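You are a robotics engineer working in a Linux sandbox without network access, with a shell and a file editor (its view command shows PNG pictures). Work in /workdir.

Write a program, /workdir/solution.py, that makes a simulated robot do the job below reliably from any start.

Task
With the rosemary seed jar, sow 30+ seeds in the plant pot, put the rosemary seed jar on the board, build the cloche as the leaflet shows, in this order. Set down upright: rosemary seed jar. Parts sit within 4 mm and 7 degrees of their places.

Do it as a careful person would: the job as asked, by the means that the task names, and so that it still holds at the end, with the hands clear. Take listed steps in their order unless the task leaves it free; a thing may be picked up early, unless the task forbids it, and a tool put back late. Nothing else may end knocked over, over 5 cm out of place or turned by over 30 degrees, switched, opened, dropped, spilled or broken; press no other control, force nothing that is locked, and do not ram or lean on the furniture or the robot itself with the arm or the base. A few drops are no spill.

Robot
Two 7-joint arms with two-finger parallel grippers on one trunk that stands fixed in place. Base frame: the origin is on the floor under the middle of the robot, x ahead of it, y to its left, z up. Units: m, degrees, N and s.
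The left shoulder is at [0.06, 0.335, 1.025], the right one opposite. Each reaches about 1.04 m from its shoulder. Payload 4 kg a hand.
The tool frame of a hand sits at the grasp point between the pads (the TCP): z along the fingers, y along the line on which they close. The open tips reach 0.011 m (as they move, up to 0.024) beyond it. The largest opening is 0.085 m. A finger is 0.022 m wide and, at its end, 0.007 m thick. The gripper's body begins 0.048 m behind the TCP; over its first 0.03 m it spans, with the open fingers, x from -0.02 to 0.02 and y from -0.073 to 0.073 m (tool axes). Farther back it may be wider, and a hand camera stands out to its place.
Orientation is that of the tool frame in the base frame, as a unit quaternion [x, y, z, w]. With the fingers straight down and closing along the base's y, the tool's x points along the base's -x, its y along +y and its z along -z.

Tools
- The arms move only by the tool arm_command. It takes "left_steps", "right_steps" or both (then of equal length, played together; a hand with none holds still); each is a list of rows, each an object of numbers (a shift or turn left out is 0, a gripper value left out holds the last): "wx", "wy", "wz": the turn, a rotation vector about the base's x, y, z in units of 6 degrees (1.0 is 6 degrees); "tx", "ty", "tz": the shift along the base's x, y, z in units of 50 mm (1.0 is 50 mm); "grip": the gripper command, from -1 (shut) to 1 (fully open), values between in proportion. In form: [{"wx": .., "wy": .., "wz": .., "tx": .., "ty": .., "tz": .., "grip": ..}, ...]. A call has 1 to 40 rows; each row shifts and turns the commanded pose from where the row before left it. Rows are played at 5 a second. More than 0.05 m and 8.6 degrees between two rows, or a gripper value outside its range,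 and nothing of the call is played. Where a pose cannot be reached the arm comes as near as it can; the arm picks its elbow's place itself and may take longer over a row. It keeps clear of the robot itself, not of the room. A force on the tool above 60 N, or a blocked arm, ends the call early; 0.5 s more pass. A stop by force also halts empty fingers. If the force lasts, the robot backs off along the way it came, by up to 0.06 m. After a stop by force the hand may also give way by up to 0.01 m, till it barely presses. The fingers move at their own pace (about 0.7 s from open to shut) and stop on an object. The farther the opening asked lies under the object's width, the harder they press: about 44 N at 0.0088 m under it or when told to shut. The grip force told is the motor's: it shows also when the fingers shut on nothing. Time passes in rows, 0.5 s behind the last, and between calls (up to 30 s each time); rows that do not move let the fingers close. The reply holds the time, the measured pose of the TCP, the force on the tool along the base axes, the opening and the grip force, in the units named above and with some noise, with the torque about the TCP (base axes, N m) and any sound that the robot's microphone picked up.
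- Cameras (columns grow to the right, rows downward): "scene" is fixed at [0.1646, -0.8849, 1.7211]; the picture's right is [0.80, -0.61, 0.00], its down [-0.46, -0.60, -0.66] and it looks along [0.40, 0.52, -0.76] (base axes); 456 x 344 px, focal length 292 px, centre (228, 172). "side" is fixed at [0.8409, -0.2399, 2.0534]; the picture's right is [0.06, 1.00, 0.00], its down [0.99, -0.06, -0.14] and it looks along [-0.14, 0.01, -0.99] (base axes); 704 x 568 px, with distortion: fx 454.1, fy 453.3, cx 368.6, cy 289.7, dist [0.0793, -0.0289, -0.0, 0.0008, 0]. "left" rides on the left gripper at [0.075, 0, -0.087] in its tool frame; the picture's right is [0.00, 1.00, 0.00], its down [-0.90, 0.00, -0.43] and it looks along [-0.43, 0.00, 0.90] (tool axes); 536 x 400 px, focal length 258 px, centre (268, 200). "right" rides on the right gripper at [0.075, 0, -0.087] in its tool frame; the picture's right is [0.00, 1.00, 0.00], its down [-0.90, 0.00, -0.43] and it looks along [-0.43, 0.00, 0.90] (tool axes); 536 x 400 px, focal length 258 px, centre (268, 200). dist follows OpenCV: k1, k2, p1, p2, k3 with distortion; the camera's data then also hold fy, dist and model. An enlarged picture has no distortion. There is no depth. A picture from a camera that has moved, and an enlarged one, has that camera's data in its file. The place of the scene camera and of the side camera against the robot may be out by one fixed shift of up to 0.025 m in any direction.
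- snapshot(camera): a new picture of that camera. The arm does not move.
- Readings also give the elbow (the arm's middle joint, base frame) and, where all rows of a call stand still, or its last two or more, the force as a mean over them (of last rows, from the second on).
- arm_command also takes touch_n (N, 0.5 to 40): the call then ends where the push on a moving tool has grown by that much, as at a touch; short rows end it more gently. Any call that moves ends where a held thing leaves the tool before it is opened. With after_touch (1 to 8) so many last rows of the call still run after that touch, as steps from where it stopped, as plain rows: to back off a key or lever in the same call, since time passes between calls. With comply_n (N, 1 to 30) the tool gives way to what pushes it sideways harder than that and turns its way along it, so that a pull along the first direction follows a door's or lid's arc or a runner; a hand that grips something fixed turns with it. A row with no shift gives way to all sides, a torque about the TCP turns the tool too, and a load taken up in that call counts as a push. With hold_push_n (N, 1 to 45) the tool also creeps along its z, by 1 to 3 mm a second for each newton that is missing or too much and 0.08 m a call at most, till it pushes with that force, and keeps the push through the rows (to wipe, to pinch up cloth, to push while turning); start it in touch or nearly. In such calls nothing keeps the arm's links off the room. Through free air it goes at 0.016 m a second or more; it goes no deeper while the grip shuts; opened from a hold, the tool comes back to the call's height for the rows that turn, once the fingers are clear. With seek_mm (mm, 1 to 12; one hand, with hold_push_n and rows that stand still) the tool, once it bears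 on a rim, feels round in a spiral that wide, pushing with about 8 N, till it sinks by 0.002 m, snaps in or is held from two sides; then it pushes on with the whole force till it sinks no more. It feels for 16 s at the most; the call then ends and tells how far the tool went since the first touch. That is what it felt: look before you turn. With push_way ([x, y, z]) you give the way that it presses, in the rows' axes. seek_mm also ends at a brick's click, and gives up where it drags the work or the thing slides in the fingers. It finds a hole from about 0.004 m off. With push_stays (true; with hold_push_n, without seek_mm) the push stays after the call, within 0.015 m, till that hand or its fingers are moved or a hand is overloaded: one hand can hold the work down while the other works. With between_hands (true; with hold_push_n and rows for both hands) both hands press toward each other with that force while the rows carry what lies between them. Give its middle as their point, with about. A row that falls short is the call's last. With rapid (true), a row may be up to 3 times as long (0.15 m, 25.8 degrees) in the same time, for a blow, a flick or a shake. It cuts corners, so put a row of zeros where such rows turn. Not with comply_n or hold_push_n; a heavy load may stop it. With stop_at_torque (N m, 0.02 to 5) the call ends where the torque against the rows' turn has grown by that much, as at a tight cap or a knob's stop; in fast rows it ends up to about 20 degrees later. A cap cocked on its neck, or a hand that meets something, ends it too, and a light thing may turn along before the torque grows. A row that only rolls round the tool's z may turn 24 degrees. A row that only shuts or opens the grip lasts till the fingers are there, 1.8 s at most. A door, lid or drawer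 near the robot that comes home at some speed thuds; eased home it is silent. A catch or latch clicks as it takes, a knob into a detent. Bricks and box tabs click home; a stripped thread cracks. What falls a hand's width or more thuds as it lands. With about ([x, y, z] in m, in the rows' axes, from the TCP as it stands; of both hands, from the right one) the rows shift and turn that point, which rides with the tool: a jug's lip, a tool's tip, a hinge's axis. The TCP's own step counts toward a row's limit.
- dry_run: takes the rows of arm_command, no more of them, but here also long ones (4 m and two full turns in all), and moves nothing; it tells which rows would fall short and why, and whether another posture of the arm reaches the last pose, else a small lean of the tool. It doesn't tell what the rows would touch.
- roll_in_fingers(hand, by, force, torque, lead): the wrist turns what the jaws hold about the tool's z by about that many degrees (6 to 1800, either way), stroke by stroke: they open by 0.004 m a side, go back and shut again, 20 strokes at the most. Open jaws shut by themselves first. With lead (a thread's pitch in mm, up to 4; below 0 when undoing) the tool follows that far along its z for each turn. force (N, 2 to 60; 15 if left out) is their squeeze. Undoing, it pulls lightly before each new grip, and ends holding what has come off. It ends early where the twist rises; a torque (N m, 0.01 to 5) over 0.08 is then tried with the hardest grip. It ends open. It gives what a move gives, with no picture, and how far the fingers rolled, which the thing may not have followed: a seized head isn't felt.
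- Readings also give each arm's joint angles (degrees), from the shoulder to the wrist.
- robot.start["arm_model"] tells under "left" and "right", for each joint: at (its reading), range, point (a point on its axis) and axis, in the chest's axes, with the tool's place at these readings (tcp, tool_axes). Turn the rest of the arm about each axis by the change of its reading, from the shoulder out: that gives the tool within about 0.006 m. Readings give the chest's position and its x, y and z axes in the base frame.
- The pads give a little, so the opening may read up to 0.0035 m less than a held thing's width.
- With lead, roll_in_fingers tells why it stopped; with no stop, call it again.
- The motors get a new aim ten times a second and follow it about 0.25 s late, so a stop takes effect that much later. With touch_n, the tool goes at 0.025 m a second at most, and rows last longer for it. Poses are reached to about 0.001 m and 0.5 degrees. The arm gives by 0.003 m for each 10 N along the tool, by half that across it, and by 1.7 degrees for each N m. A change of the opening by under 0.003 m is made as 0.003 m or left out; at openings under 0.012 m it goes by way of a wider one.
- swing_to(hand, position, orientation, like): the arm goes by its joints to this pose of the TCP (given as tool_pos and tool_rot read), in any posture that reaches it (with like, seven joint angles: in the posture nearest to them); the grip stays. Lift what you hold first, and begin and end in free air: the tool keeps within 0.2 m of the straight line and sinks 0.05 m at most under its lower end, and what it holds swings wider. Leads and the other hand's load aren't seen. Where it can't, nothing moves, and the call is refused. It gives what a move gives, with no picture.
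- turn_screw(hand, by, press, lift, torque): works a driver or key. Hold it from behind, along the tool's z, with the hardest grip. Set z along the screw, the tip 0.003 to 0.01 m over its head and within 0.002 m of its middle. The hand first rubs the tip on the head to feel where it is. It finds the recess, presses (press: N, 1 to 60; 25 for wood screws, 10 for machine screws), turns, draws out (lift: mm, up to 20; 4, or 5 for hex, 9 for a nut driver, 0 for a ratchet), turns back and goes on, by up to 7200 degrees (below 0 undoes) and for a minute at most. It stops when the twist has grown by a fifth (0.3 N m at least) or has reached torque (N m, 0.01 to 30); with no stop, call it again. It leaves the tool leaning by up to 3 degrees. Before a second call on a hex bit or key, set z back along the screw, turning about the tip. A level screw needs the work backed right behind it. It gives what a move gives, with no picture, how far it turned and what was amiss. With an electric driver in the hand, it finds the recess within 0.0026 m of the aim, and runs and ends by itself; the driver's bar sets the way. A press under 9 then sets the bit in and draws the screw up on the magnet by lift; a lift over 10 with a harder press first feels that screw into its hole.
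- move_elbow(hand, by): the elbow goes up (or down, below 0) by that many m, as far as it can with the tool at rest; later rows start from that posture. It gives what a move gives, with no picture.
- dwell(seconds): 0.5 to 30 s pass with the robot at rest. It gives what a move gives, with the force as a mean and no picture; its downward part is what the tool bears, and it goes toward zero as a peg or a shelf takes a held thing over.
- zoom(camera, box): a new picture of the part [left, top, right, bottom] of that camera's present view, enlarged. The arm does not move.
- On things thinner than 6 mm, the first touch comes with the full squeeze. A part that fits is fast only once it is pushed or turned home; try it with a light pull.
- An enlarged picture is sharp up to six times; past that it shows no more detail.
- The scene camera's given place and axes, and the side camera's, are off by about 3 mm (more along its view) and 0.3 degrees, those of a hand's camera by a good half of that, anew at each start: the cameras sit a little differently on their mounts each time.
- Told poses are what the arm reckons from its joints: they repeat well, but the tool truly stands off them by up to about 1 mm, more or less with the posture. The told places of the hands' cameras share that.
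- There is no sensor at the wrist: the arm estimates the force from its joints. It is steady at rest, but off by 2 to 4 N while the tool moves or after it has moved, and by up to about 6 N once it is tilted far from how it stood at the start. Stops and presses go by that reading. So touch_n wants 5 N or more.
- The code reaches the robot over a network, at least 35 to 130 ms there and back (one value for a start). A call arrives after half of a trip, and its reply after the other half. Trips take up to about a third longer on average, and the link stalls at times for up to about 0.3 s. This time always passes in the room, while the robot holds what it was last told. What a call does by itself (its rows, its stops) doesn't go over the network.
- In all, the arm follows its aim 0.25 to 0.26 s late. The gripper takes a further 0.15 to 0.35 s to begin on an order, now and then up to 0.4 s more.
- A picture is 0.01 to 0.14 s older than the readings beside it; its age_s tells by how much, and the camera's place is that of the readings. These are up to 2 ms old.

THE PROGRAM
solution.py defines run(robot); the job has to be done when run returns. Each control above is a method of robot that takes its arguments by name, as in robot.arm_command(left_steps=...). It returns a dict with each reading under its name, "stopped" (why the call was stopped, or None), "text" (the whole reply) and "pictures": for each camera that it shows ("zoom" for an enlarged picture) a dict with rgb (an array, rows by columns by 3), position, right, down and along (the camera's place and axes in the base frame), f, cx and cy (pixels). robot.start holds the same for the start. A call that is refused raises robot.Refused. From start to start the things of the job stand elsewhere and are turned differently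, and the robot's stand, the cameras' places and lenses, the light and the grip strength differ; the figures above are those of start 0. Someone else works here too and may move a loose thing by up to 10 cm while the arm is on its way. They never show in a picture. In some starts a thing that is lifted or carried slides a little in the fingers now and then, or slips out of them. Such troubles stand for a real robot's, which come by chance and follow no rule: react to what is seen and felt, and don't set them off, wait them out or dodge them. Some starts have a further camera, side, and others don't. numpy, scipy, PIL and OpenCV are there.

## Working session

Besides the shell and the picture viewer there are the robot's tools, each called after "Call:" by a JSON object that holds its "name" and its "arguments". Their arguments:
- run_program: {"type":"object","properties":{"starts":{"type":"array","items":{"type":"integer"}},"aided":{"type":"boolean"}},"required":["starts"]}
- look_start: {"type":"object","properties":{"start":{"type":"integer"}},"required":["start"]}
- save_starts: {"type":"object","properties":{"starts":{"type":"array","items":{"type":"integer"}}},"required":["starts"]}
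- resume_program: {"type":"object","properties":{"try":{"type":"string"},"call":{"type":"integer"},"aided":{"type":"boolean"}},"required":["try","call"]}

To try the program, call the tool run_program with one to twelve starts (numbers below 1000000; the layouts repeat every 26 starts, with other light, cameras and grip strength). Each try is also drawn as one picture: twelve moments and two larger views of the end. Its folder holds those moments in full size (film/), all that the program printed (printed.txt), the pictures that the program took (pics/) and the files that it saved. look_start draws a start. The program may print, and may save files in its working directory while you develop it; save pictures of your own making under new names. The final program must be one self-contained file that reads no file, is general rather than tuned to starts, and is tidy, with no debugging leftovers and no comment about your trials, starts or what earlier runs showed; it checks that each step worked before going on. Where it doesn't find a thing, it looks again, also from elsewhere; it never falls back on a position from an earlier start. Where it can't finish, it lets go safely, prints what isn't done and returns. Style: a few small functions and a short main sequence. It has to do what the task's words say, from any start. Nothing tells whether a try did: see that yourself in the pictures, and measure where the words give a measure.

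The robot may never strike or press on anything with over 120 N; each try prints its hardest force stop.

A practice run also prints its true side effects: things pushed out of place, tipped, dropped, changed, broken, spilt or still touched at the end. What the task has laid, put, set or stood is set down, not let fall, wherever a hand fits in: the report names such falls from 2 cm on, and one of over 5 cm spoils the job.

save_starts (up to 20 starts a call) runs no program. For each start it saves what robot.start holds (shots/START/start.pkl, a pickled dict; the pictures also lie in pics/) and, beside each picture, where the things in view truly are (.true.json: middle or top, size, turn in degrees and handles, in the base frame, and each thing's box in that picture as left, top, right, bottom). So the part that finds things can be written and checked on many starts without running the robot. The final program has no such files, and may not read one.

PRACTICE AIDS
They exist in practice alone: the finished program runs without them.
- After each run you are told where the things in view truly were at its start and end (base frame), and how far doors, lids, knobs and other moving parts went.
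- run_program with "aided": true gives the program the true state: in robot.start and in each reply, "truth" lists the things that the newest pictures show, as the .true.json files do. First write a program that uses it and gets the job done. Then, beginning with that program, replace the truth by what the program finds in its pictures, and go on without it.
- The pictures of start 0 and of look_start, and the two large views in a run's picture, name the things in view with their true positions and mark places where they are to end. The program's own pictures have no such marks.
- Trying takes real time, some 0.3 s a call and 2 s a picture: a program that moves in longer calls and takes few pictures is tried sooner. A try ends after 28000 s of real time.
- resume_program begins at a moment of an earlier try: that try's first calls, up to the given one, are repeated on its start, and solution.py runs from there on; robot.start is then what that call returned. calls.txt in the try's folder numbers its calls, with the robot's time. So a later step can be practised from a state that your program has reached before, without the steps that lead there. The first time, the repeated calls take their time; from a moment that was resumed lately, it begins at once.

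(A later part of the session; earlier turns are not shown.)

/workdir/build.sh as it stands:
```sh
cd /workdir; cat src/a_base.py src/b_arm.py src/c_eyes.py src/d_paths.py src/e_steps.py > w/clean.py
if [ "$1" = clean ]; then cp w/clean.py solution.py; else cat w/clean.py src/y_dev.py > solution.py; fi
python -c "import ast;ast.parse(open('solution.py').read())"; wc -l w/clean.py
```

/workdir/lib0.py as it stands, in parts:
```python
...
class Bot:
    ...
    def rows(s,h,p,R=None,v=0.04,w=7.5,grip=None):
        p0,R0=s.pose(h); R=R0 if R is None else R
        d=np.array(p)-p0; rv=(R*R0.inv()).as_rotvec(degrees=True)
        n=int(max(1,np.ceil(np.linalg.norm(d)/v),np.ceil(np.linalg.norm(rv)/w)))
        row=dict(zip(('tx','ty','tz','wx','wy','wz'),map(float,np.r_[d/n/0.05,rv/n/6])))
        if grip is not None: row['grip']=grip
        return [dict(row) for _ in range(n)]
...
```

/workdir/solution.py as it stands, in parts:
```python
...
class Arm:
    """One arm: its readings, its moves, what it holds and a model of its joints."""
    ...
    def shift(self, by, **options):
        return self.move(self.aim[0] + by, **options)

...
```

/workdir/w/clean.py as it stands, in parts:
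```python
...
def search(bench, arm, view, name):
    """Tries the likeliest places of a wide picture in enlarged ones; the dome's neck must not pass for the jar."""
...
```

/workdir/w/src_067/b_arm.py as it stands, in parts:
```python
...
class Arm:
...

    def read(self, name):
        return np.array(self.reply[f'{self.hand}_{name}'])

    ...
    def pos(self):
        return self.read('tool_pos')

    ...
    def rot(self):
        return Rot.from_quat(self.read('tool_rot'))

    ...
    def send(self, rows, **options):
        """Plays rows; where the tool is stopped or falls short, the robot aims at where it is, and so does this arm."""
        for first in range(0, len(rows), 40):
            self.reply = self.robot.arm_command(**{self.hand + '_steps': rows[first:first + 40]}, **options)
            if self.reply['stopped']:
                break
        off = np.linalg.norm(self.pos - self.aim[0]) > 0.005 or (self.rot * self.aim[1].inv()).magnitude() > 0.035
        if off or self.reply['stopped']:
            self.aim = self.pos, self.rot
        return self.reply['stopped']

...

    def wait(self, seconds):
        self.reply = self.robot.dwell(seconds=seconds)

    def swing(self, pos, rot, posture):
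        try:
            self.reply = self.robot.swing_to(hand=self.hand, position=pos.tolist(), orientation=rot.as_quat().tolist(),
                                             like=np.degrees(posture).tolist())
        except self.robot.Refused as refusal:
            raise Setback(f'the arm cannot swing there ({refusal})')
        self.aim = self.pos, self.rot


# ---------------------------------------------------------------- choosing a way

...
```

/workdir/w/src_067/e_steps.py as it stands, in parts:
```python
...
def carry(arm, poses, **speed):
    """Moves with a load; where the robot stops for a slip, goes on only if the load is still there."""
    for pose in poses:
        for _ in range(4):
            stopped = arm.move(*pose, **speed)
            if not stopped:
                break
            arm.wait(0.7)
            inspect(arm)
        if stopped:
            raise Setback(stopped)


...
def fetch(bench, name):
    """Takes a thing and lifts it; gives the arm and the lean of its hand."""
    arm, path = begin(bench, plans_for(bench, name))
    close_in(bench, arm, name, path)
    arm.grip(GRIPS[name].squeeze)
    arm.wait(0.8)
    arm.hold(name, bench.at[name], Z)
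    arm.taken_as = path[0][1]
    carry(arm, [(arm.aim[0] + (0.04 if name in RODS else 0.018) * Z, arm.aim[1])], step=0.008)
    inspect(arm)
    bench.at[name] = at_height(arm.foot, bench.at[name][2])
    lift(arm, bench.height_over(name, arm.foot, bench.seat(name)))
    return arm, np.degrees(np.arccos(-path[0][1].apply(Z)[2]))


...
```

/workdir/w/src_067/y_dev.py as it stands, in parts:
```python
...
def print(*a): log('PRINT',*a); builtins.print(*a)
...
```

```bash
cd /workdir; bash build.sh clean; b=$(ls runs | tail -1 | cut -c1-3); for d in runs/${b}_*; do echo $d; sort -s -k1,1 $d/probe.txt; done
```

```text
1262 w/clean.py
runs/076_start100
(76.5,) 77.2/3 | 76.8/2 76.8/2 76.8/2 ^ 76.8/1 76.8/2 [ 0 -1 -1] t0
(76.5,) 76.8/3 | 76.8/2 76.8/2 76.8/3 ^ 76.8/1 76.8/1 [ 0 -1 -1] t0
(76.5,) 76.8/2 | 76.8/2 76.8/2 76.8/1 ^ 77.2/3 76.8/2 [ 0  0 -4] t3
(76.5,) 76.4/3 | 76.4/2 76.4/2 76.4/2 ^ 76.0/2 76.0/2 [ 0 -1 -1] t1
(78,) 78.4/1 | 78.4/1 78.4/1 78.4/0 ^ 78.4/1! 78.4/1 [ 0 -1 -4] t1
(78,) 78.8/1 | 78.4/1 78.4/1 78.4/1 ^ 78.8/1 78.4/1 [ 0  0 -5] t3
(78,) 78.4/2 | 78.4/1 78.4/1 78.4/1 ^ 78.4/1 78.4/1 [-1  0 -3] t2
(78,) 78.4/1 | 78.0/1 78.0/1 78.0/1 ^ 78.0/1 78.0/1 [ 0  0 -3] t2
(79,) 79.6/1 | 79.6/1 79.6/1 79.6/0 ^ 79.6/2 79.6/1 [-1  0 -9] t3
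(79,) 79.6/2 | 79.6/1 79.6/0 79.6/1 ^ 79.6/1 79.6/0 [ 0  1 -6] t2
(79,) 79.6/1 | 79.6/1 79.6/0 79.6/1 ^ 79.6/1 79.6/0 [-2  0 -7] t5
(79,) 79.2/1 | 79.2/1 79.2/1 79.6/0 ^ 79.2/1 79.2/1 [ 1  0 -7] t1
(79.5, 76.5) 80.0/4 73.6/25 | 84.0/2! 76.0/2 76.0/2 ^ 76.0/2 76.0/2 [ 1 -1 -1] t0
(79.5, 76.5) 80.4/1 76.0/3 | 76.0/2 76.0/3 76.0/2 ^ 75.6/2 75.6/2 [ 1 -1  0] t0
(79.5, 76.5) 79.6/1 76.4/2 | 76.0/2 76.0/2 76.0/2 ^ 76.0/2 76.0/1 [ 1 -1  0] t0
(79.5, 76.5) 79.6/0 76.0/2 | 76.0/2 76.0/2 76.0/2 ^ 76.0/1 76.0/2 [0 1 0] t0
runs/076_start118
(76.5,) 76.2/2 | 76.2/2 76.2/2 76.2/2 ^ 75.9/2 75.9/1 [ 1  2 -1] t1
(76.5,) 77.0/2 | 77.0/1 77.0/1 77.0/1 ^ 78.4/8 77.3/3 [ -3   0 -14] t7
(76.5,) 77.0/1 | 77.0/1 77.0/1 77.0/1 ^ 77.0/1 77.0/1 [ 0  0 -3] t2
(76.5,) 77.0/1 | 77.0/1 77.0/1 77.0/2 ^ 77.0/1 77.0/1 [-1  0 -3] t3
(78,) 78.8/1 | 78.4/1 78.4/1 78.4/1 ^ 78.8/1 78.8/1 [-1 -1 -8] t2
(78,) 78.4/1 | 78.4/1 78.4/0 78.4/1 ^ 78.4/1 78.4/1 [-2  0 -9] t4
(78,) 78.1/1 | 78.1/1 78.1/0 78.1/0 ^ 78.1/1 78.1/1 [-1  0 -9] t5
(78,) 78.8/1 | 78.8/1 78.4/1 78.4/1 ^ 78.4/1 78.8/1 [-1  0 -7] t4
(79,) 79.5/1 | 79.2/0 79.5/1 79.5/1 ^ 79.5/1 79.5/2 [ -2  -1 -10] t4
(79,) 79.2/0 | 79.2/0 79.2/0 79.2/0 ^ 79.5/2 79.5/1 [ -2   0 -12] t4
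(79,) 79.2/0 | 79.2/0 79.2/0 79.2/0 ^ 79.5/1 79.5/1 [ -4   0 -13] t5
(79,) 79.2/0 | 79.2/0 79.2/0 79.2/0 ^ 79.5/1 79.5/1 [ -2   0 -12] t4
(79.5, 76.5) 79.9/2 72.9/20 | 77.3/1! 77.3/1 77.3/1 ^ 77.3/1 77.3/1 [ 3  0 -4] t1
(79.5, 76.5) 79.5/0 85.1/0! | 77.3/2 77.3/2 77.3/1 ^ 77.3/2 77.3/1 [ 1 -1 -4] t2
(79.5, 76.5) 79.5/0 75.9/1 | 75.9/2 75.9/2 75.9/2 ^ 75.9/2 75.9/2 [ 0  0 -1] t1
(79.5, 76.5) 79.2/0 77.0/2 | 77.0/2 77.0/1 77.0/1 ^ 77.0/1! 77.0/1 [ 0  0 -1] t2
runs/076_start121
(76.5,) 76.9/1 | 76.9/1 76.9/2 76.9/1 ^ 76.9/1 76.9/1 [ 0  1 -3] t5
(76.5,) 76.9/1 | 76.9/1 76.4/1 76.9/1 ^ 76.9/1 76.9/1 [ 0  0 -6] t4
(76.5,) 76.4/2 | 76.4/1 76.4/1 76.9/1 ^ 76.4/1 76.9/1 [ 0  1 -3] t5
(76.5,) 76.4/1 | 76.9/1 76.4/2 76.4/1 ^ 76.4/0 76.9/1 [-1  1 -3] t4
(78,) 78.8/0 | 78.4/0 78.4/0 78.4/1 ^ 78.4/1 78.4/1 [-1  0 -9] t4
(78,) 78.4/1 | 78.4/0 78.4/1 78.4/1 ^ 78.4/0 78.4/1 [ -2   1 -10] t7
(78,) 78.4/1 | 78.4/0 78.4/0 78.4/0 ^ 78.4/1 78.4/0 [-1  1 -8] t4
(78,) 78.4/0 | 78.4/0 78.4/0 78.4/0 ^ 78.4/1 78.4/1 [-1  1 -9] t5
(79,) 79.2/0 | 79.2/0 79.2/0 79.2/0 ^ 79.7/2 79.7/1 [ -3   3 -13] t8
(79,) 79.2/0 | 79.2/0 79.2/0 79.2/0 ^ 79.7/0 79.7/1 [ -3   2 -12] t7
(79,) 79.2/0 | 79.2/0 79.2/0 79.2/0 ^ 79.7/1 79.7/1 [ -2   1 -12] t6
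(79,) 79.2/0 | 79.2/0 79.2/0 79.2/0 ^ 79.7/1 79.7/1 [ -1   2 -13] t6
(79.5, 76.5) 80.4/0! 76.9/0! | 76.9/0 76.9/1 76.9/1 ^ 76.9/1 76.9/1 [ 2 -1 -4] t2
(79.5, 76.5) 79.2/0 76.9/1 | 76.9/1 76.9/1 76.9/1 ^ 76.4/1 76.4/1 [-1  0 -3] t5
(79.5, 76.5) 79.2/0 76.9/1 | 76.4/1 76.9/1 76.4/1 ^ 76.4/1 76.4/0 [-1 -1 -2] t3
(79.5, 76.5) 79.2/0 76.4/1 | 76.9/1 76.9/1 76.9/1 ^ 76.4/1 76.4/1 [-2  0 -4] t5
runs/076_start125
(76.5,) 77.5/4 | 77.5/4 77.5/4 77.5/4 ^ 77.2/4 77.2/4 [ 1  0 -1] t0
(76.5,) 77.2/2 | 77.5/1! 77.5/1 77.5/1 ^ 77.5/1 77.5/1 [-1 -1 -7] t5
(76.5,) 76.7/2 | 76.7/1 76.7/1 76.7/1 ^ 76.7/2 76.7/1 [ 1  0 -5] t2
(76.5,) 76.7/2 | 76.7/0 76.7/1 76.7/1 ^ 76.7/1! 76.7/1 [ 0  0 -4] t2
(78,) 79.3/3 | 78.8/2 78.8/2 78.8/3 ^ 78.8/2 78.8/2 [ 1  0 -1] t0
(78,) 78.8/0 | 78.5/1 78.5/0 78.5/1 ^ 78.8/1 78.8/1 [-2  0 -9] t4
(78,) 78.0/1 | 78.0/1 78.0/1 78.0/0 ^ 78.0/1 78.5/2 [-1  1 -6] t4
(78,) 78.5/0 | 78.8/1 78.5/0 78.5/1 ^ 78.5/1 78.5/1 [-1  1 -7] t5
(79,) 80.0/2 | 80.0/2 80.0/1 79.5/2 ^ 79.5/1 79.5/1 [1 0 0] t0
(79,) 79.3/1 | 79.3/1 79.3/1 79.3/0 ^ 79.3/1 79.3/1 [ -2   0 -11] t6
(79,) 79.3/0 | 79.3/0 79.3/0 79.3/0 ^ 79.5/1 79.5/1 [ -3   0 -11] t5
(79,) 79.3/0 | 79.3/0 79.3/0 79.3/1 ^ 79.5/0 79.5/1 [-2  0 -9] t5
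(79.5, 76.5) 79.3/3 77.2/5 | 77.2/4 77.2/4 77.2/5 ^ 77.2/4 77.2/4 [ 2  0 -1] t0
(79.5, 76.5) 80.0/3 77.5/1! | 77.2/1 77.2/1 77.2/0 ^ 77.2/1 77.2/2 [ 1  0 -6] t3
(79.5, 76.5) 79.5/0 76.0/2 | 76.0/1 76.0/2 76.0/2 ^ 76.0/2 76.0/1 [-1  0 -1] t4
(79.5, 76.5) 79.3/0 76.5/2 | 76.5/2 76.5/1 76.5/2 ^ 76.5/2 76.5/1 [ 0  0 -3] t4
runs/076_start241
(76.5,) 78.4/4 | 81.5/13! 83.1/2! 77.2/5 ^ 76.8/4 76.8/3 [3 0 0] t0
(76.5,) 77.6/3 | 76.8/2! 76.8/2 76.8/2 ^ 76.8/2 76.8/1 [ 1  0 -2] t1
(76.5,) 77.2/3 | 77.2/3 77.2/2 77.2/2 ^ 76.8/2 76.8/2 [ 0 -1 -4] t4
(76.5,) 77.2/2 | 76.8/2 76.8/2 76.8/2 ^ 77.2/3 77.2/2 [ 0  0 -7] t4
(78,) 79.6/4 | 79.2/3 79.2/3 79.2/3 ^ 78.8/2 78.8/2 [ 0 -1 -1] t0
(78,) 78.8/2 | 78.8/1 78.8/0 78.8/0 ^ 78.8/1 78.8/1 [ 0  0 -5] t1
(78,) 78.4/2 | 78.4/1 78.4/1 78.4/1 ^ 78.4/1! 78.4/0 [-2  0 -5] t5
(78,) 78.8/2 | 78.4/1 78.4/1 78.4/1 ^ 78.4/1! 78.4/1 [-3  0 -5] t6
(79,) 80.0/3 | 80.0/2 80.0/2 80.0/2 ^ 79.6/2 79.6/1 [ 0  1 -1] t0
(79,) 79.2/2 | 79.2/0! 79.2/0 79.2/1 ^ 79.2/2 79.2/1 [-1  0 -7] t4
(79,) 79.2/1 | 79.2/1 79.2/1 79.2/1 ^ 79.2/1! 79.2/1 [-2  0 -5] t6
(79,) 79.2/1 | 79.2/1 79.2/0 79.2/0 ^ 79.2/1 79.2/1 [-3  0 -7] t9
(79.5, 76.5) 79.6/4 77.6/4 | 77.6/4 77.6/4 77.6/4 ^ 77.6/3 77.6/3 [ 1 -1  0] t0
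(79.5, 76.5) 80.0/3 74.5/24 | 79.2/0! 76.8/2 76.8/2 ^ 76.4/1 76.4/1 [ 1 -1 -1] t0
(79.5, 76.5) 79.6/2 76.4/3 | 76.4/2 76.4/2 76.4/3 ^ 76.0/2 76.0/2 [ 0  0 -1] t1
(79.5, 76.5) 79.6/0 76.4/3 | 76.4/2 76.4/2 76.4/2 ^ 76.0/2 76.0/2 [ 1  0 -1] t0
runs/076_start98
(76.5,) 77.7/3 | 76.6/2 76.6/2 76.6/2 ^ 76.6/1 76.6/1 [ 1  0 -1] t0
(76.5,) 77.3/2 | 76.6/2 76.6/2 77.3/2 ^ 76.6/1 76.6/1 [ 1  0 -1] t0
(76.5,) 76.6/2 | 76.6/2 76.6/2 76.6/2 ^ 76.6/1 76.6/1 [ 1  0 -1] t0
(76.5,) 77.3/2 | 76.6/2 76.6/2 76.6/2 ^ 76.6/1! 76.6/1 [ 1  1 -1] t0
(78,) 78.8/2 | 78.4/1 78.8/1 78.4/1 ^ 78.8/1! 78.8/0 [ 0  0 -3] t0
(78,) 78.4/1 | 78.4/1 78.4/1 78.4/1 ^ 78.4/1 78.4/1 [ 0  1 -4] t0
(78,) 78.4/1 | 78.4/0 78.4/1 78.4/1 ^ 78.4/0 78.4/1 [ 0 -1 -5] t1
(78,) 78.4/2 | 78.4/1 78.4/1 78.4/1 ^ 78.4/1 78.4/1 [ 1  1 -4] t1
(79,) 79.4/1 | 79.4/1 79.4/1 79.4/0 ^ 79.4/1 79.4/1 [ 0  1 -7] t0
(79,) 79.4/0 | 79.4/0 79.4/1 79.4/1 ^ 79.4/1 79.4/2 [ 0  0 -7] t1
(79,) 79.4/0 | 79.4/0 79.4/1 79.4/0 ^ 79.4/1 79.4/1 [ 0  0 -8] t1
(79,) 79.4/1 | 79.4/1 79.4/1 79.4/0 ^ 79.4/2 79.4/1 [ 0  0 -8] t1
(79.5, 76.5) 80.5/3 74.5/24 | 77.7/1! 77.7/1 77.7/1 ^ 77.7/1 77.7/1 [ 3 -1 -2] t0
(79.5, 76.5) 79.4/1 76.3/3 | 76.3/2 76.3/2 76.3/2 ^ 75.9/1 75.9/2 [ 1 -1 -1] t0
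(79.5, 76.5) 79.4/0 76.3/3 | 76.3/2 76.3/2 76.3/2 ^ 75.9/1 75.9/1 [ 1 -1  0] t0
(79.5, 76.5) 80.1/1 80.5/0! | 76.3/2 76.3/2 76.3/2 ^ 75.9/1 75.9/1 [ 3 -1  1] t0
```

```bash
cd /workdir; (cat w/clean.py; echo "SEQS=[(80,)]*3+[(79.2,)]*4+[(78.5,)]*4+[(77.7,)]*3+[(76.5,)]*3"; cat w/probe2.py) > solution.py; cat > w/probesum.py <<'E'
import glob,sys,re
for d in sorted(glob.glob(f'/workdir/runs/{sys.argv[1]}_*')):
    print(d[-8:],end=' '); last=None
    for l in open(d+'/probe.txt'):
        seq=l[:l.index(')')+1]; pre,post=l[len(seq):].split('^'); R=[(float(a),float(b)) for a,b in re.findall(r'([\d.]+)/(\d+)',pre)]
        jolt='!' in pre or max(f for w,f in R)>7 or max(w for w,f in R)-min(w for w,f in R)>1.3
        z=re.search(r'\[\s*(-?\d+)\s+(-?\d+)\s+(-?\d+)\] t(\d+)',post)
        if seq!=last: print('\n   ',seq.ljust(8),end=''); last=seq
        print(('JOLT' if jolt else '')+'%.1f/%.0f z%s t%s;'%(*R[-1],z[3],z[4]),end=' ')
    print()
E
```

```text
(no output)
```

Call:
{"name": "run_program", "arguments": {"starts": [121,100,98,118,93,69,76,81], "aided": true}}

```text
start 121: the program ran to its end; ended at 247 s after 251 calls; force stops 0; side effects: something was spilt; picture: runs/077_start121/film.png
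truly, at the start (base frame, m): rosemary seed jar middle [0.626, 0.253, 0.843], turned -86.0 degrees; plant pot middle [0.791, -0.174, 0.846], turned 148.0 degrees; board top [0.562, -0.096, 0.808], turned -91.0 degrees; cloche dish middle [0.562, -0.096, 0.826], turned -91.0 degrees; plant stake middle [0.522, 0.137, 0.869], turned -91.0 degrees; stem thermometer middle [0.615, 0.14, 0.869], turned -91.0 degrees; clear dome middle [0.557, -0.291, 0.901], turned -91.0 degrees; vent plug middle [0.615, 0.052, 0.82], turned -91.0 degrees; cloche board middle [0.562, -0.096, 0.804], turned -91.0 degrees
truly, at the end (base frame, m): rosemary seed jar middle [0.626, 0.253, 0.843], turned -86.0 degrees; plant pot middle [0.804, -0.171, 0.846], turned 153.0 degrees; board top [0.562, -0.096, 0.808], turned -91.0 degrees; cloche dish middle [0.562, -0.096, 0.826], turned -91.0 degrees; plant stake middle [0.522, 0.137, 0.869], turned -91.0 degrees; stem thermometer middle [0.615, 0.14, 0.869], turned -91.0 degrees; clear dome middle [0.557, -0.291, 0.901], turned -91.0 degrees; vent plug middle [0.615, 0.052, 0.82], turned -91.0 degrees; plant label middle [0.745, -0.4, 0.804], turned -80.0 degrees; label drawer middle [0.621, -0.1, 0.689], slid to 0.0 (shut 0.0, open 0.3); cloche board middle [0.562, -0.096, 0.804], turned -91.0 degrees; lined paper middle [1.042, -0.08, 0.804]; teaspoon middle [0.86, 0.125, 0.81], turned 7.0 degrees; watering can middle [1.04, -0.46, 0.897], turned 180.0 degrees; wooden dibber middle [0.735, 0.201, 0.813], turned 82.0 degrees; moisture meter middle [1.185, -0.202, 0.814], turned -90.0 degrees
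truly, parts that move: label drawer slides from 0 (shut) to 300 (open) mm: 0 at the start, 0 to 0 on the way, 0 at the end; mister trigger turns from 0 (shut) to 20 (open) degrees: -0 at the start, -0 to -0 on the way, -0 at the end

start 100: the program ran to its end; ended at 253 s after 251 calls; force stops 0; side effects: spilled 4 ml or g; something was spilt; picture: runs/077_start100/film.png
truly, at the start (base frame, m): rosemary seed jar middle [0.585, 0.297, 0.843], turned -85.0 degrees; plant pot middle [0.781, -0.086, 0.846], turned -79.0 degrees; board top [0.56, -0.088, 0.808], turned -88.0 degrees; cloche dish middle [0.56, -0.088, 0.826], turned -88.0 degrees; plant stake middle [0.506, 0.143, 0.869], turned -88.0 degrees; stem thermometer middle [0.599, 0.151, 0.869], turned -88.0 degrees; clear dome middle [0.567, -0.283, 0.901], turned -88.0 degrees; vent plug middle [0.604, 0.063, 0.82], turned -88.0 degrees; cloche board middle [0.56, -0.088, 0.804], turned -88.0 degrees; stake holder middle [0.551, 0.146, 0.823], turned -88.0 degrees
truly, at the end (base frame, m): rosemary seed jar middle [0.585, 0.297, 0.843], turned -85.0 degrees; plant pot middle [0.796, -0.091, 0.846], turned -78.0 degrees; board top [0.56, -0.088, 0.808], turned -88.0 degrees; cloche dish middle [0.56, -0.088, 0.826], turned -88.0 degrees; plant stake middle [0.506, 0.143, 0.869], turned -88.0 degrees; stem thermometer middle [0.599, 0.151, 0.869], turned -88.0 degrees; clear dome middle [0.567, -0.283, 0.901], turned -88.0 degrees; vent plug middle [0.604, 0.063, 0.82], turned -88.0 degrees; cloche board middle [0.56, -0.088, 0.804], turned -88.0 degrees; label drawer middle [0.621, -0.05, 0.689], slid to 0.0 (shut 0.0, open 0.3); lined paper middle [1.042,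 -0.03, 0.804]; plant label middle [0.745, -0.349, 0.804], turned -80.0 degrees; teaspoon middle [0.86, 0.175, 0.81], turned 7.0 degrees; wooden dibber middle [0.735, 0.251, 0.813], turned 82.0 degrees; stake holder middle [0.551, 0.146, 0.823], turned -88.0 degrees; soil tamper middle [0.825, 0.28, 0.839], turned -90.0 degrees
truly, parts that move: label drawer slides from 0 (shut) to 300 (open) mm: 0 at the start, 0 to 0 on the way, 0 at the end

start 98: the program ran to its end; ended at 264 s after 250 calls; force stops 0; side effects: none; picture: runs/077_start98/film.png
truly, at the start (base frame, m): rosemary seed jar middle [0.666, 0.415, 0.843], turned -79.0 degrees; plant pot middle [0.909, 0.007, 0.846], turned 99.0 degrees; board top [0.665, 0.063, 0.808], turned -86.0 degrees; cloche dish middle [0.665, 0.063, 0.826], turned -86.0 degrees; plant stake middle [0.605, 0.292, 0.869], turned -86.0 degrees; stem thermometer middle [0.697, 0.303, 0.869], turned -86.0 degrees; clear dome middle [0.678, -0.132, 0.901], turned -86.0 degrees; vent plug middle [0.705, 0.216, 0.82], turned -86.0 degrees; stake holder middle [0.65, 0.297, 0.823], turned -86.0 degrees
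truly, at the end (base frame, m): rosemary seed jar middle [0.666, 0.415, 0.843], turned -79.0 degrees; plant pot middle [0.922, -0.002, 0.846], turned 94.0 degrees; board top [0.665, 0.063, 0.808], turned -86.0 degrees; cloche dish middle [0.665, 0.063, 0.826], turned -86.0 degrees; plant stake middle [0.605, 0.292, 0.869], turned -86.0 degrees; stem thermometer middle [0.697, 0.303, 0.869], turned -86.0 degrees; clear dome middle [0.678, -0.132, 0.901], turned -86.0 degrees; vent plug middle [0.705, 0.216, 0.82], turned -86.0 degrees; lined paper middle [1.142, 0.07, 0.804]; label drawer middle [0.721, 0.05, 0.689], slid to 0.0 (shut 0.0, open 0.3); plant label middle [0.845, -0.25, 0.804], turned -80.0 degrees; cloche board middle [0.665, 0.063, 0.804], turned -86.0 degrees; teaspoon middle [0.96, 0.275, 0.81], turned 7.0 degrees; wooden dibber middle [0.835, 0.351, 0.813], turned 82.0 degrees; watering can middle [1.14, -0.31, 0.897], turned 180.0 degrees; moisture meter middle [1.285, -0.052, 0.814], turned -90.0 degrees
truly, parts that move: label drawer slides from 0 (shut) to 300 (open) mm: 0 at the start, 0 to 0 on the way, 0 at the end

start 118: the program ran to its end; ended at 249 s after 252 calls; force stops 0; side effects: none; picture: runs/077_start118/film.png
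truly, at the start (base frame, m): rosemary seed jar middle [0.701, 0.389, 0.843], turned -82.0 degrees; plant pot middle [0.978, 0.019, 0.846], turned -180.0 degrees; board top [0.673, 0.038, 0.808], turned -92.0 degrees; cloche dish middle [0.673, 0.038, 0.826], turned -92.0 degrees; plant stake middle [0.638, 0.273, 0.869], turned -92.0 degrees; stem thermometer middle [0.73, 0.274, 0.869], turned -92.0 degrees; clear dome middle [0.665, -0.157, 0.901], turned -92.0 degrees; vent plug middle [0.729, 0.186, 0.82], turned -92.0 degrees; stake holder middle [0.683, 0.273, 0.823], turned -92.0 degrees; cloche board middle [0.673, 0.038, 0.804], turned -92.0 degrees
truly, at the end (base frame, m): rosemary seed jar middle [0.701, 0.389, 0.843], turned -82.0 degrees; plant pot middle [0.982, 0.003, 0.846], turned 176.0 degrees; board top [0.673, 0.038, 0.808], turned -92.0 degrees; cloche dish middle [0.673, 0.038, 0.826], turned -92.0 degrees; plant stake middle [0.638, 0.273, 0.869], turned -92.0 degrees; stem thermometer middle [0.73, 0.274, 0.869], turned -92.0 degrees; clear dome middle [0.665, -0.157, 0.901], turned -92.0 degrees; vent plug middle [0.729, 0.186, 0.82], turned -92.0 degrees; lined paper middle [1.142, 0.07, 0.804]; teaspoon middle [0.96, 0.275, 0.81], turned 7.0 degrees; plant label middle [0.845, -0.25, 0.804], turned -80.0 degrees; label drawer middle [0.721, 0.05, 0.689], slid to 0.0 (shut 0.0, open 0.3); moisture meter middle [1.285, -0.052, 0.814], turned -90.0 degrees; cloche board middle [0.673, 0.038, 0.804], turned -92.0 degrees; watering can middle [1.14, -0.31, 0.897], turned 180.0 degrees; wooden dibber middle [0.835, 0.351, 0.813], turned 82.0 degrees
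truly, parts that move: label drawer slides from 0 (shut) to 300 (open) mm: 0 at the start, 0 to 0 on the way, 0 at the end

start 93: the program ran to its end; ended at 256 s after 250 calls; force stops 0; side effects: spilled 8 ml or g; something was spilt; picture: runs/077_start93/film.png
truly, at the start (base frame, m): rosemary seed jar middle [0.597, 0.304, 0.843], turned -80.0 degrees; plant pot middle [0.814, -0.128, 0.846], turned 147.0 degrees; board top [0.566, -0.055, 0.808], turned -90.0 degrees; cloche dish middle [0.566, -0.055, 0.826], turned -90.0 degrees; plant stake middle [0.521, 0.178, 0.869], turned -90.0 degrees; stem thermometer middle [0.614, 0.183, 0.869], turned -90.0 degrees; clear dome middle [0.566, -0.25, 0.901], turned -90.0 degrees; vent plug middle [0.616, 0.095, 0.82], turned -90.0 degrees; stake holder middle [0.566, 0.18, 0.823], turned -90.0 degrees; wooden dibber middle [0.735, 0.251, 0.813], turned 82.0 degrees; cloche board middle [0.566, -0.055, 0.804], turned -90.0 degrees; soil tamper middle [0.825, 0.28, 0.839], turned -90.0 degrees
truly, at the end (base frame, m): rosemary seed jar middle [0.597, 0.304, 0.843], turned -80.0 degrees; plant pot middle [0.809, -0.108, 0.848], turned 150.0 degrees; board top [0.566, -0.055, 0.808], turned -90.0 degrees; cloche dish middle [0.566, -0.055, 0.826], turned -90.0 degrees; plant stake middle [0.521, 0.178, 0.869], turned -90.0 degrees; stem thermometer middle [0.614, 0.183, 0.869], turned -90.0 degrees; clear dome middle [0.566, -0.25, 0.901], turned -90.0 degrees; vent plug middle [0.616, 0.095, 0.82], turned -90.0 degrees; cloche board middle [0.566, -0.055, 0.804], turned -90.0 degrees; lined paper middle [1.042, -0.03, 0.804]; label drawer middle [0.621, -0.05, 0.689],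 slid to 0.0 (shut 0.0, open 0.3); plant label middle [0.745, -0.35, 0.804], turned -80.0 degrees; teaspoon middle [0.86, 0.175, 0.81], turned 7.0 degrees; wooden dibber middle [0.735, 0.251, 0.813], turned 82.0 degrees; watering can middle [1.04, -0.41, 0.897], turned 180.0 degrees; stake holder middle [0.566, 0.18, 0.823], turned -90.0 degrees
truly, parts that move: label drawer slides from 0 (shut) to 300 (open) mm: 0 at the start, 0 to 0 on the way, 0 at the end; mister trigger turns from 0 (shut) to 20 (open) degrees: -0 at the start, -0 to -0 on the way, -0 at the end

start 69: the program ran to its end; ended at 232 s after 249 calls; force stops 0; side effects: something was spilt; picture: runs/077_start69/film.png
truly, at the start (base frame, m): rosemary seed jar middle [0.626, 0.253, 0.843], turned -86.0 degrees; plant pot middle [0.791, -0.174, 0.846], turned 148.0 degrees; board top [0.562, -0.096, 0.808], turned -91.0 degrees; cloche dish middle [0.562, -0.096, 0.826], turned -91.0 degrees; plant stake middle [0.522, 0.137, 0.869], turned -91.0 degrees; stem thermometer middle [0.615, 0.14, 0.869], turned -91.0 degrees; clear dome middle [0.557, -0.291, 0.901], turned -91.0 degrees; vent plug middle [0.615, 0.052, 0.82], turned -91.0 degrees; cloche board middle [0.562, -0.096, 0.804], turned -91.0 degrees; stake holder middle [0.567, 0.139, 0.823], turned -91.0 degrees
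truly, at the end (base frame, m): rosemary seed jar middle [0.626, 0.253, 0.843], turned -86.0 degrees; plant pot middle [0.8, -0.186, 0.846], turned 150.0 degrees; board top [0.562, -0.096, 0.808], turned -91.0 degrees; cloche dish middle [0.562, -0.096, 0.826], turned -91.0 degrees; plant stake middle [0.522, 0.137, 0.869], turned -91.0 degrees; stem thermometer middle [0.615, 0.14, 0.869], turned -91.0 degrees; clear dome middle [0.557, -0.291, 0.901], turned -91.0 degrees; vent plug middle [0.615, 0.052, 0.82], turned -91.0 degrees; plant label middle [0.745, -0.4, 0.804], turned -80.0 degrees; label drawer middle [0.621, -0.1, 0.689], slid to 0.0 (shut 0.0, open 0.3); cloche board middle [0.562, -0.096, 0.804], turned -91.0 degrees; lined paper middle [1.042, -0.08, 0.804]; teaspoon middle [0.86, 0.125, 0.81], turned 7.0 degrees; watering can middle [1.04, -0.46, 0.897], turned 180.0 degrees; mister trigger middle [0.838, -0.546, 0.933], turned to -0.0 degrees (shut 0.0, open 20.0); wooden dibber middle [0.735, 0.201, 0.813], turned 82.0 degrees
truly, parts that move: label drawer slides from 0 (shut) to 300 (open) mm: 0 at the start, 0 to 0 on the way, 0 at the end; mister trigger turns from 0 (shut) to 20 (open) degrees: -0 at the start, -0 to -0 on the way, -0 at the end; mister nozzle turns from 0 (shut) to 90 (open) degrees: 90 at the start, 90 to 90 on the way, 90 at the end

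start 76: the program ran to its end; ended at 243 s after 252 calls; force stops 0; side effects: spilled 4 ml or g; something was spilt; picture: runs/077_start76/film.png
truly, at the start (base frame, m): rosemary seed jar middle [0.662, 0.254, 0.843], turned -90.0 degrees; plant pot middle [0.936, -0.184, 0.846], turned 101.0 degrees; board top [0.613, -0.103, 0.808], turned -90.0 degrees; cloche dish middle [0.613, -0.103, 0.826], turned -90.0 degrees; plant stake middle [0.569, 0.13, 0.869], turned -90.0 degrees; stem thermometer middle [0.661, 0.134, 0.869], turned -90.0 degrees; clear dome middle [0.612, -0.298, 0.901], turned -90.0 degrees; vent plug middle [0.663, 0.047, 0.82], turned -90.0 degrees; stake holder middle [0.614, 0.132, 0.823], turned -90.0 degrees; cloche board middle [0.613, -0.103, 0.804], turned -90.0 degrees
truly, at the end (base frame, m): rosemary seed jar middle [0.662, 0.254, 0.843], turned -90.0 degrees; plant pot middle [0.94, -0.188, 0.847], turned 102.0 degrees; board top [0.613, -0.103, 0.808], turned -90.0 degrees; cloche dish middle [0.613, -0.103, 0.826], turned -90.0 degrees; plant stake middle [0.569, 0.13, 0.869], turned -90.0 degrees; stem thermometer middle [0.661, 0.134, 0.869], turned -90.0 degrees; clear dome middle [0.612, -0.298, 0.901], turned -90.0 degrees; vent plug middle [0.663, 0.047, 0.82], turned -90.0 degrees; lined paper middle [1.092, -0.08, 0.804]; plant label middle [0.795, -0.399, 0.804], turned -80.0 degrees; watering can middle [1.09, -0.46, 0.897], turned -180.0 degrees; moisture meter middle [1.235, -0.202, 0.814], turned -90.0 degrees; teaspoon middle [0.91, 0.125, 0.81], turned 7.0 degrees; label drawer middle [0.671, -0.1, 0.689], slid to 0.0 (shut 0.0, open 0.3); cloche board middle [0.613, -0.103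, 0.804], turned -90.0 degrees; mister trigger middle [0.888, -0.546, 0.933], turned to -0.0 degrees (shut 0.0, open 20.0)
truly, parts that move: mister nozzle turns from 0 (shut) to 90 (open) degrees: 90 at the start, 90 to 90 on the way, 90 at the end; label drawer slides from 0 (shut) to 300 (open) mm: 0 at the start, 0 to 0 on the way, 0 at the end; mister trigger turns from 0 (shut) to 20 (open) degrees: -0 at the start, -0 to -0 on the way, -0 at the end

start 81: the program ran to its end; ended at 236 s after 251 calls; force stops 0; side effects: none; picture: runs/077_start81/film.png
truly, at the start (base frame, m): rosemary seed jar middle [0.65, 0.39, 0.843], turned -87.0 degrees; plant pot middle [0.877, -0.103, 0.846], turned -118.0 degrees; board top [0.616, 0.029, 0.808], turned -91.0 degrees; cloche dish middle [0.616, 0.029, 0.826], turned -91.0 degrees; plant stake middle [0.577, 0.263, 0.869], turned -91.0 degrees; stem thermometer middle [0.67, 0.265, 0.869], turned -91.0 degrees; clear dome middle [0.612, -0.166, 0.901], turned -91.0 degrees; vent plug middle [0.67, 0.178, 0.82], turned -91.0 degrees; cloche leaflet middle [0.619, -0.483, 0.933], turned -91.0 degrees; stake holder middle [0.622, 0.264, 0.823], turned -91.0 degrees; cloche board middle [0.616, 0.029, 0.804], turned -91.0 degrees
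truly, at the end (base frame, m): rosemary seed jar middle [0.65, 0.39, 0.843], turned -87.0 degrees; plant pot middle [0.883, -0.098, 0.846], turned -116.0 degrees; board top [0.616, 0.029, 0.808], turned -91.0 degrees; cloche dish middle [0.616, 0.029, 0.826], turned -91.0 degrees; plant stake middle [0.577, 0.263, 0.869], turned -91.0 degrees; stem thermometer middle [0.67, 0.265, 0.869], turned -91.0 degrees; clear dome middle [0.612, -0.166, 0.901], turned -91.0 degrees; vent plug middle [0.67, 0.178, 0.82], turned -91.0 degrees; plant label middle [0.795, -0.25, 0.804], turned -80.0 degrees; lined paper middle [1.092, 0.07, 0.804]; watering can middle [1.09, -0.31, 0.897], turned 180.0 degrees; cloche board middle [0.616, 0.029, 0.804], turned -91.0 degrees; label drawer middle [0.671, 0.05, 0.689], slid to 0.0 (shut 0.0, open 0.3); mister trigger middle [0.888, -0.396, 0.933], turned to -0.0 degrees (shut 0.0, open 20.0); mister nozzle middle [0.888, -0.388, 0.974], turned to 90.0 degrees (shut 0.0, open 90.0); plant mister middle [0.888, -0.44, 0.868], turned -90.0 degrees
truly, parts that move: mister nozzle turns from 0 (shut) to 90 (open) degrees: 90 at the start, 90 to 90 on the way, 90 at the end; mister trigger turns from 0 (shut) to 20 (open) degrees: -0 at the start, -0 to -0 on the way, -0 at the end; label drawer slides from 0 (shut) to 300 (open) mm: 0 at the start, 0 to 0 on the way, 0 at the end
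```

```bash
cd /workdir; bash build.sh clean; python w/probesum.py $(ls runs | tail -1 | cut -c1-3)
```

```text
1262 w/clean.py
start100 
    (80,)   80.8/2 z-4 t2; 80.8/2 z-3 t1; 80.4/1 z-2 t1; 
    (79.2,) 80.0/2 z-1 t0; 80.0/2 z-1 t0; 80.0/2 z-1 t1; 79.6/1 z-1 t1; 
    (78.5,) 78.8/3 z-2 t0; 79.2/2 z-1 t0; 79.2/3 z-1 t0; 78.8/3 z0 t0; 
    (77.7,) JOLT78.8/1 z-3 t2; 77.2/1 z-1 t0; 78.4/2 z-2 t1; 
    (76.5,) 76.8/2 z0 t0; 76.8/2 z-1 t0; 77.2/2 z-1 t1; 
start118 
    (80,)   79.9/1 z-1 t0; 80.3/2 z-2 t0; 79.5/1 z0 t0; 
    (79.2,) 79.9/2 z-16 t7; 79.5/1 z-11 t4; 79.5/0 z-12 t5; 79.9/0 z-13 t7; 
    (78.5,) 79.2/1 z-10 t4; 79.5/1 z-9 t3; 79.5/0 z-9 t3; 79.5/1 z-8 t3; 
    (77.7,) JOLT78.4/1 z-9 t4; JOLT78.4/1 z-8 t5; 77.0/1 z-3 t5; 
    (76.5,) 76.2/2 z-3 t5; 77.0/2 z-4 t6; 75.9/2 z-1 t3; 
start121 
    (80,)   79.7/3 z-1 t0; 79.7/3 z-1 t1; JOLT80.8/0 z-9 t4; 
    (79.2,) JOLT79.7/0 z-8 t6; 78.0/1 z-1 t3; 79.2/1 z-3 t4; 79.7/1 z-4 t4; 
    (78.5,) JOLT79.2/1 z-6 t6; 77.1/2 z-1 t3; 77.1/2 z-1 t4; 77.1/2 z-3 t5; 
    (77.7,) JOLT78.4/0 z-4 t4; JOLT78.0/1 z-5 t4; 78.4/1 z-5 t5; 
    (76.5,) 76.9/1 z-2 t3; 76.9/1 z-2 t2; 76.9/1 z-2 t1; 
_start69 
    (80,)   80.8/1 z-2 t1; 80.8/2 z-2 t0; 80.8/2 z-3 t1; 
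    (79.2,) 80.0/2 z0 t0; 80.0/2 z-1 t0; 80.0/1 z0 t0; 80.0/2 z-1 t0; 
    (78.5,) JOLT79.2/1 z-3 t2; 78.0/2 z-2 t1; JOLT79.2/1 z-5 t2; JOLT79.2/0 z-3 t3; 
    (77.7,) JOLT78.5/1 z-4 t3; JOLT78.0/0 z-5 t2; JOLT78.5/0 z-7 t4; 
    (76.5,) 76.8/2 z-2 t3; 76.8/2 z-2 t3; 76.8/2 z-7 t3; 
_start76 
    (80,)   80.6/2 z0 t0; 80.6/2 z-14 t11; 80.3/0 z-8 t3; 
    (79.2,) JOLT80.0/0 z-8 t3; 80.0/1 z-7 t1; 79.7/0 z-5 t1; JOLT80.0/1 z-5 t2; 
    (78.5,) JOLT78.4/1 z-1 t4; JOLT79.4/1 z-4 t2; 78.1/2 z-1 t1; 78.1/1 z-1 t1; 
    (77.7,) JOLT78.4/1 z-3 t3; 78.1/2 z-2 t2; 78.1/2 z-2 t1; 
    (76.5,) 77.1/2 z0 t0; JOLT77.1/2 z0 t1; JOLT77.1/3 z-1 t0; 
_start81 
    (80,)   79.5/2 z0 t0; 79.9/2 z-2 t1; 80.5/1 z-3 t4; 
    (79.2,) 79.9/2 z-2 t2; 79.9/2 z-2 t4; 79.2/3 z-1 t0; 79.9/2 z-2 t6; 
    (78.5,) JOLT79.5/0 z-6 t8; 78.5/2 z-3 t6; 77.9/2 z-1 t5; JOLT77.9/2 z-1 t4; 
    (77.7,) 76.9/4 z-1 t0; JOLT78.5/1 z-6 t9; 77.5/2 z-2 t5; 
    (76.5,) 77.2/3 z-1 t4; 75.2/3 z-1 t0; JOLT77.5/1 z-5 t12; 
_start93 
    (80,)   80.8/1 z-2 t0; 80.5/1 z-3 t1; 80.8/1 z-5 t2; 
    (79.2,) 80.1/2 z-2 t2; JOLT79.4/1 z-6 t5; JOLT80.1/1 z-6 t5; 79.4/1 z-4 t6; 
    (78.5,) 79.4/1 z-4 t7; JOLT78.8/1 z-2 t9; JOLT79.4/1 z-6 t11; 79.1/1 z-5 t10; 
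    (77.7,) JOLT78.4/1 z-4 t12; JOLT78.8/1 z-4 t11; JOLT78.4/1 z-2 t7; 
    (76.5,) 76.6/2 z-1 t6; 76.6/2 z0 t6; 77.3/1 z-1 t7; 
_start98 
    (80,)   80.8/2 z-2 t0; 80.8/1 z-2 t0; 80.8/2 z-1 t0; 
    (79.2,) 80.1/2 z-2 t0; 80.1/1 z-1 t0; 80.1/2 z-1 t0; 80.1/2 z-2 t0; 
    (78.5,) JOLT79.1/1 z-2 t1; 78.4/2 z0 t0; 78.8/1 z-1 t0; JOLT79.1/2 z-2 t1; 
    (77.7,) JOLT78.4/1 z-3 t1; 78.0/1 z-1 t0; JOLT77.3/2 z0 t0; 
    (76.5,) 76.6/2 z0 t0; 77.3/3 z0 t0; 77.7/2 z0 t0; 
```

```bash
cd /workdir; grep -c CRACK runs/07[67]_*/probe.txt | tr '\n' ' '; python w/probesum.py 076 | grep -o JOLT | wc -l; python w/probesum.py 077 | grep -o JOLT | wc -l; python - <<'E'
import re
def sub(f,a,b,n=1):
    s=open(f).read(); assert s.count(a)==n,(f,a,s.count(a)); open(f,'w').write(s.replace(a,b))
sub('src/b_arm.py','''    def wait(self, seconds):
        self.reply = self.robot.dwell(seconds=seconds)
''','''    def wait(self, seconds):
        self.note(self.robot.dwell(seconds=seconds))

    def come_to_rest(self):
        """Holds still till two readings of the fingers agree; on a thing that gives, they may hunt for a while."""
        before = np.inf
        for _ in range(8):
            self.wait(0.5)
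            now = np.array([self.read('width'), self.read('finger_force')])
            if (np.abs(now - before) < (0.0006, 2.0)).all():
                return
            before = now
''')
sub('src/b_arm.py','''    def read(self, name):
''','''    def note(self, reply):
        self.reply = reply
        if 'heard' in reply['text'] and 'crack' in reply['text']:
            print('A crack was heard: something may be broken.')

    def read(self, name):
''')
sub('src/b_arm.py',"self.reply = self.robot.arm_command(**{self.hand + '_steps': rows[first:first + 40]}, **options)","self.note(self.robot.arm_command(**{self.hand + '_steps': rows[first:first + 40]}, **options))")
sub('src/b_arm.py','''            self.reply = self.robot.swing_to(hand=self.hand, position=pos.tolist(), orientation=rot.as_quat().tolist(),
                                             like=np.degrees(posture).tolist())''','''            self.note(self.robot.swing_to(hand=self.hand, position=pos.tolist(), orientation=rot.as_quat().tolist(),
                                          like=np.degrees(posture).tolist()))''')
sub('src/e_steps.py','arm.wait(0.8)','arm.come_to_rest()',2)
sub('src/e_steps.py','arm.wait(0.7)','arm.come_to_rest()',1)
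sub('src/b_arm.py',"if 'heard' in reply['text'] and 'crack' in reply['text']:","if 'crack' in reply['text']:")
E
grep -h "held-" runs/056*/log.txt | awk '{print $4,$NF}' | sed 's/^[0-9]*_//' | awk '{k=$1; if(k==p){d=$2-v; if(d<0)d=-d; n[k]++; if(d>2)m[k]++}; p=k; v=$2} END{for(k in n) print k,n[k],m[k]+0}'; bash build.sh clean; awk 'length>120' solution.py | wc -l; diff w/solution_067.py solution.py
```

```text
runs/076_start100/probe.txt:0 runs/076_start118/probe.txt:0 runs/076_start121/probe.txt:0 runs/076_start125/probe.txt:0 runs/076_start241/probe.txt:0 runs/076_start98/probe.txt:0 runs/077_start100/probe.txt:0 runs/077_start118/probe.txt:0 runs/077_start121/probe.txt:0 runs/077_start69/probe.txt:0 runs/077_start76/probe.txt:0 runs/077_start81/probe.txt:0 runs/077_start93/probe.txt:0 runs/077_start98/probe.txt:0 28
36
held-thermometer 24 0
held-pot 39 1
held-stake 26 0
held-dome 14 1
held-plug 12 0
held-jar 65 1
1277 w/clean.py
0
110a111,115
>     def note(self, reply):
>         self.reply = reply
>         if 'crack' in reply['text']:
>             print('A crack was heard: something may be broken.')
> 
168c173
<             self.reply = self.robot.arm_command(**{self.hand + '_steps': rows[first:first + 40]}, **options)
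---
>             self.note(self.robot.arm_command(**{self.hand + '_steps': rows[first:first + 40]}, **options))
193c198,208
<         self.reply = self.robot.dwell(seconds=seconds)
---
>         self.note(self.robot.dwell(seconds=seconds))
> 
>     def come_to_rest(self):
>         """Holds still till two readings of the fingers agree; on a thing that gives, they may hunt for a while."""
>         before = np.inf
>         for _ in range(8):
>             self.wait(0.5)
>             now = np.array([self.read('width'), self.read('finger_force')])
>             if (np.abs(now - before) < (0.0006, 2.0)).all():
>                 return
>             before = now
197,198c212,213
<             self.reply = self.robot.swing_to(hand=self.hand, position=pos.tolist(), orientation=rot.as_quat().tolist(),
<                                              like=np.degrees(posture).tolist())
---
>             self.note(self.robot.swing_to(hand=self.hand, position=pos.tolist(), orientation=rot.as_quat().tolist(),
>                                           like=np.degrees(posture).tolist()))
909c924
<             arm.wait(0.7)
---
>             arm.come_to_rest()
949c964
<     arm.wait(0.8)
---
>     arm.come_to_rest()
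1076c1091
<     arm.wait(0.8)
---
>     arm.come_to_rest()
```

```bash
cd /workdir; cp solution.py w/solution_078.py; cat >> solution.py <<'E'


def run(robot):
    arm=Arm.__new__(Arm); arm.robot,arm.hand,arm.reply,arm.load=robot,'left',robot.start,None; arm.aim=arm.pos,arm.rot
    note=arm.note
    def spy(r): note(r); print('t %.1f w %.1f f %.1f'%(r['t'],1000*arm.read('width'),arm.read('finger_force')),r['stopped'])
    arm.note=spy; spy(robot.start)
    arm.come_to_rest(); print('lift')
    arm.shift(0.018*Z,step=0.005); arm.come_to_rest(); arm.shift(0.08*Z,step=0.005); arm.wait(0.5)
E
```

```text
(no output)
```

Call:
{"name": "resume_program", "arguments": {"try": "067_start241", "call": 97}}

```text
start 241: the program ran to its end; ended at 205 s after 7 calls; force stops 0; side effects: pot is still touched; picture: runs/078_start241/film.png
truly, at the start (base frame, m): rosemary seed jar middle [0.605, 0.307, 0.843], turned -77.0 degrees; plant pot middle [0.84, -0.025, 0.846], turned 120.0 degrees; board top [0.559, -0.049, 0.808], turned -89.0 degrees; cloche dish middle [0.559, -0.049, 0.826], turned -89.0 degrees; plant stake middle [0.51, 0.183, 0.869], turned -89.0 degrees; stem thermometer middle [0.603, 0.189, 0.869], turned -89.0 degrees; clear dome middle [0.563, -0.244, 0.901], turned -89.0 degrees; vent plug middle [0.607, 0.102, 0.82], turned -89.0 degrees; stake holder middle [0.555, 0.186, 0.823], turned -89.0 degrees; cloche board middle [0.559, -0.049, 0.804], turned -89.0 degrees
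truly, at the end (base frame, m): rosemary seed jar middle [0.499, 0.101, 0.851], turned 12.0 degrees; plant pot middle [0.843, -0.024, 0.923], turned 120.0 degrees; cloche dish middle [0.559, -0.049, 0.826], turned -89.0 degrees; plant stake middle [0.51, 0.183, 0.869], turned -89.0 degrees; stem thermometer middle [0.603, 0.189, 0.869], turned -89.0 degrees; clear dome middle [0.563, -0.244, 0.901], turned -89.0 degrees; vent plug middle [0.607, 0.102, 0.82], turned -89.0 degrees; teaspoon middle [0.86, 0.175, 0.81], turned 7.0 degrees; lined paper middle [1.042, -0.03, 0.804]; wooden dibber middle [0.735, 0.251, 0.813], turned 82.0 degrees; cloche board middle [0.559, -0.049, 0.804], turned -89.0 degrees; label drawer middle [0.621, -0.05, 0.689], slid to 0.0 (shut 0.0, open 0.3); soil tamper middle [0.825, 0.28, 0.839], turned -90.0 degrees; empty pot middle [0.95, 0.27, 0.846], turned -66.0 degrees; plant label middle [0.745, -0.35, 0.804], turned -80.0 degrees; stake holder middle [0.555, 0.186, 0.823], turned -89.0 degrees
truly, parts that move: label drawer slides from 0 (shut) to 300 (open) mm: 0 at the start, 0 to 0 on the way, 0 at the end
t 193.5 w 78.0 f 7.3 None
t 194.6 w 76.8 f 1.9 None
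t 195.7 w 77.2 f 1.0 None
lift
t 196.2 w 77.2 f 1.1 stopped in row 1 (left hand): the held thing left the tool; the commanded pose is now the measured one
t 197.3 w 77.2 f 1.1 None
t 198.3 w 77.2 f 0.7 None
t 203.7 w 77.2 f 0.7 None
t 204.8 w 77.2 f 0.7 None
```

```bash
cd /workdir; bash build.sh clean; cmp solution.py w/solution_078.py && echo same; rm -rf w/src_078; cp -r src w/src_078
```

```text
1277 w/clean.py
same
```

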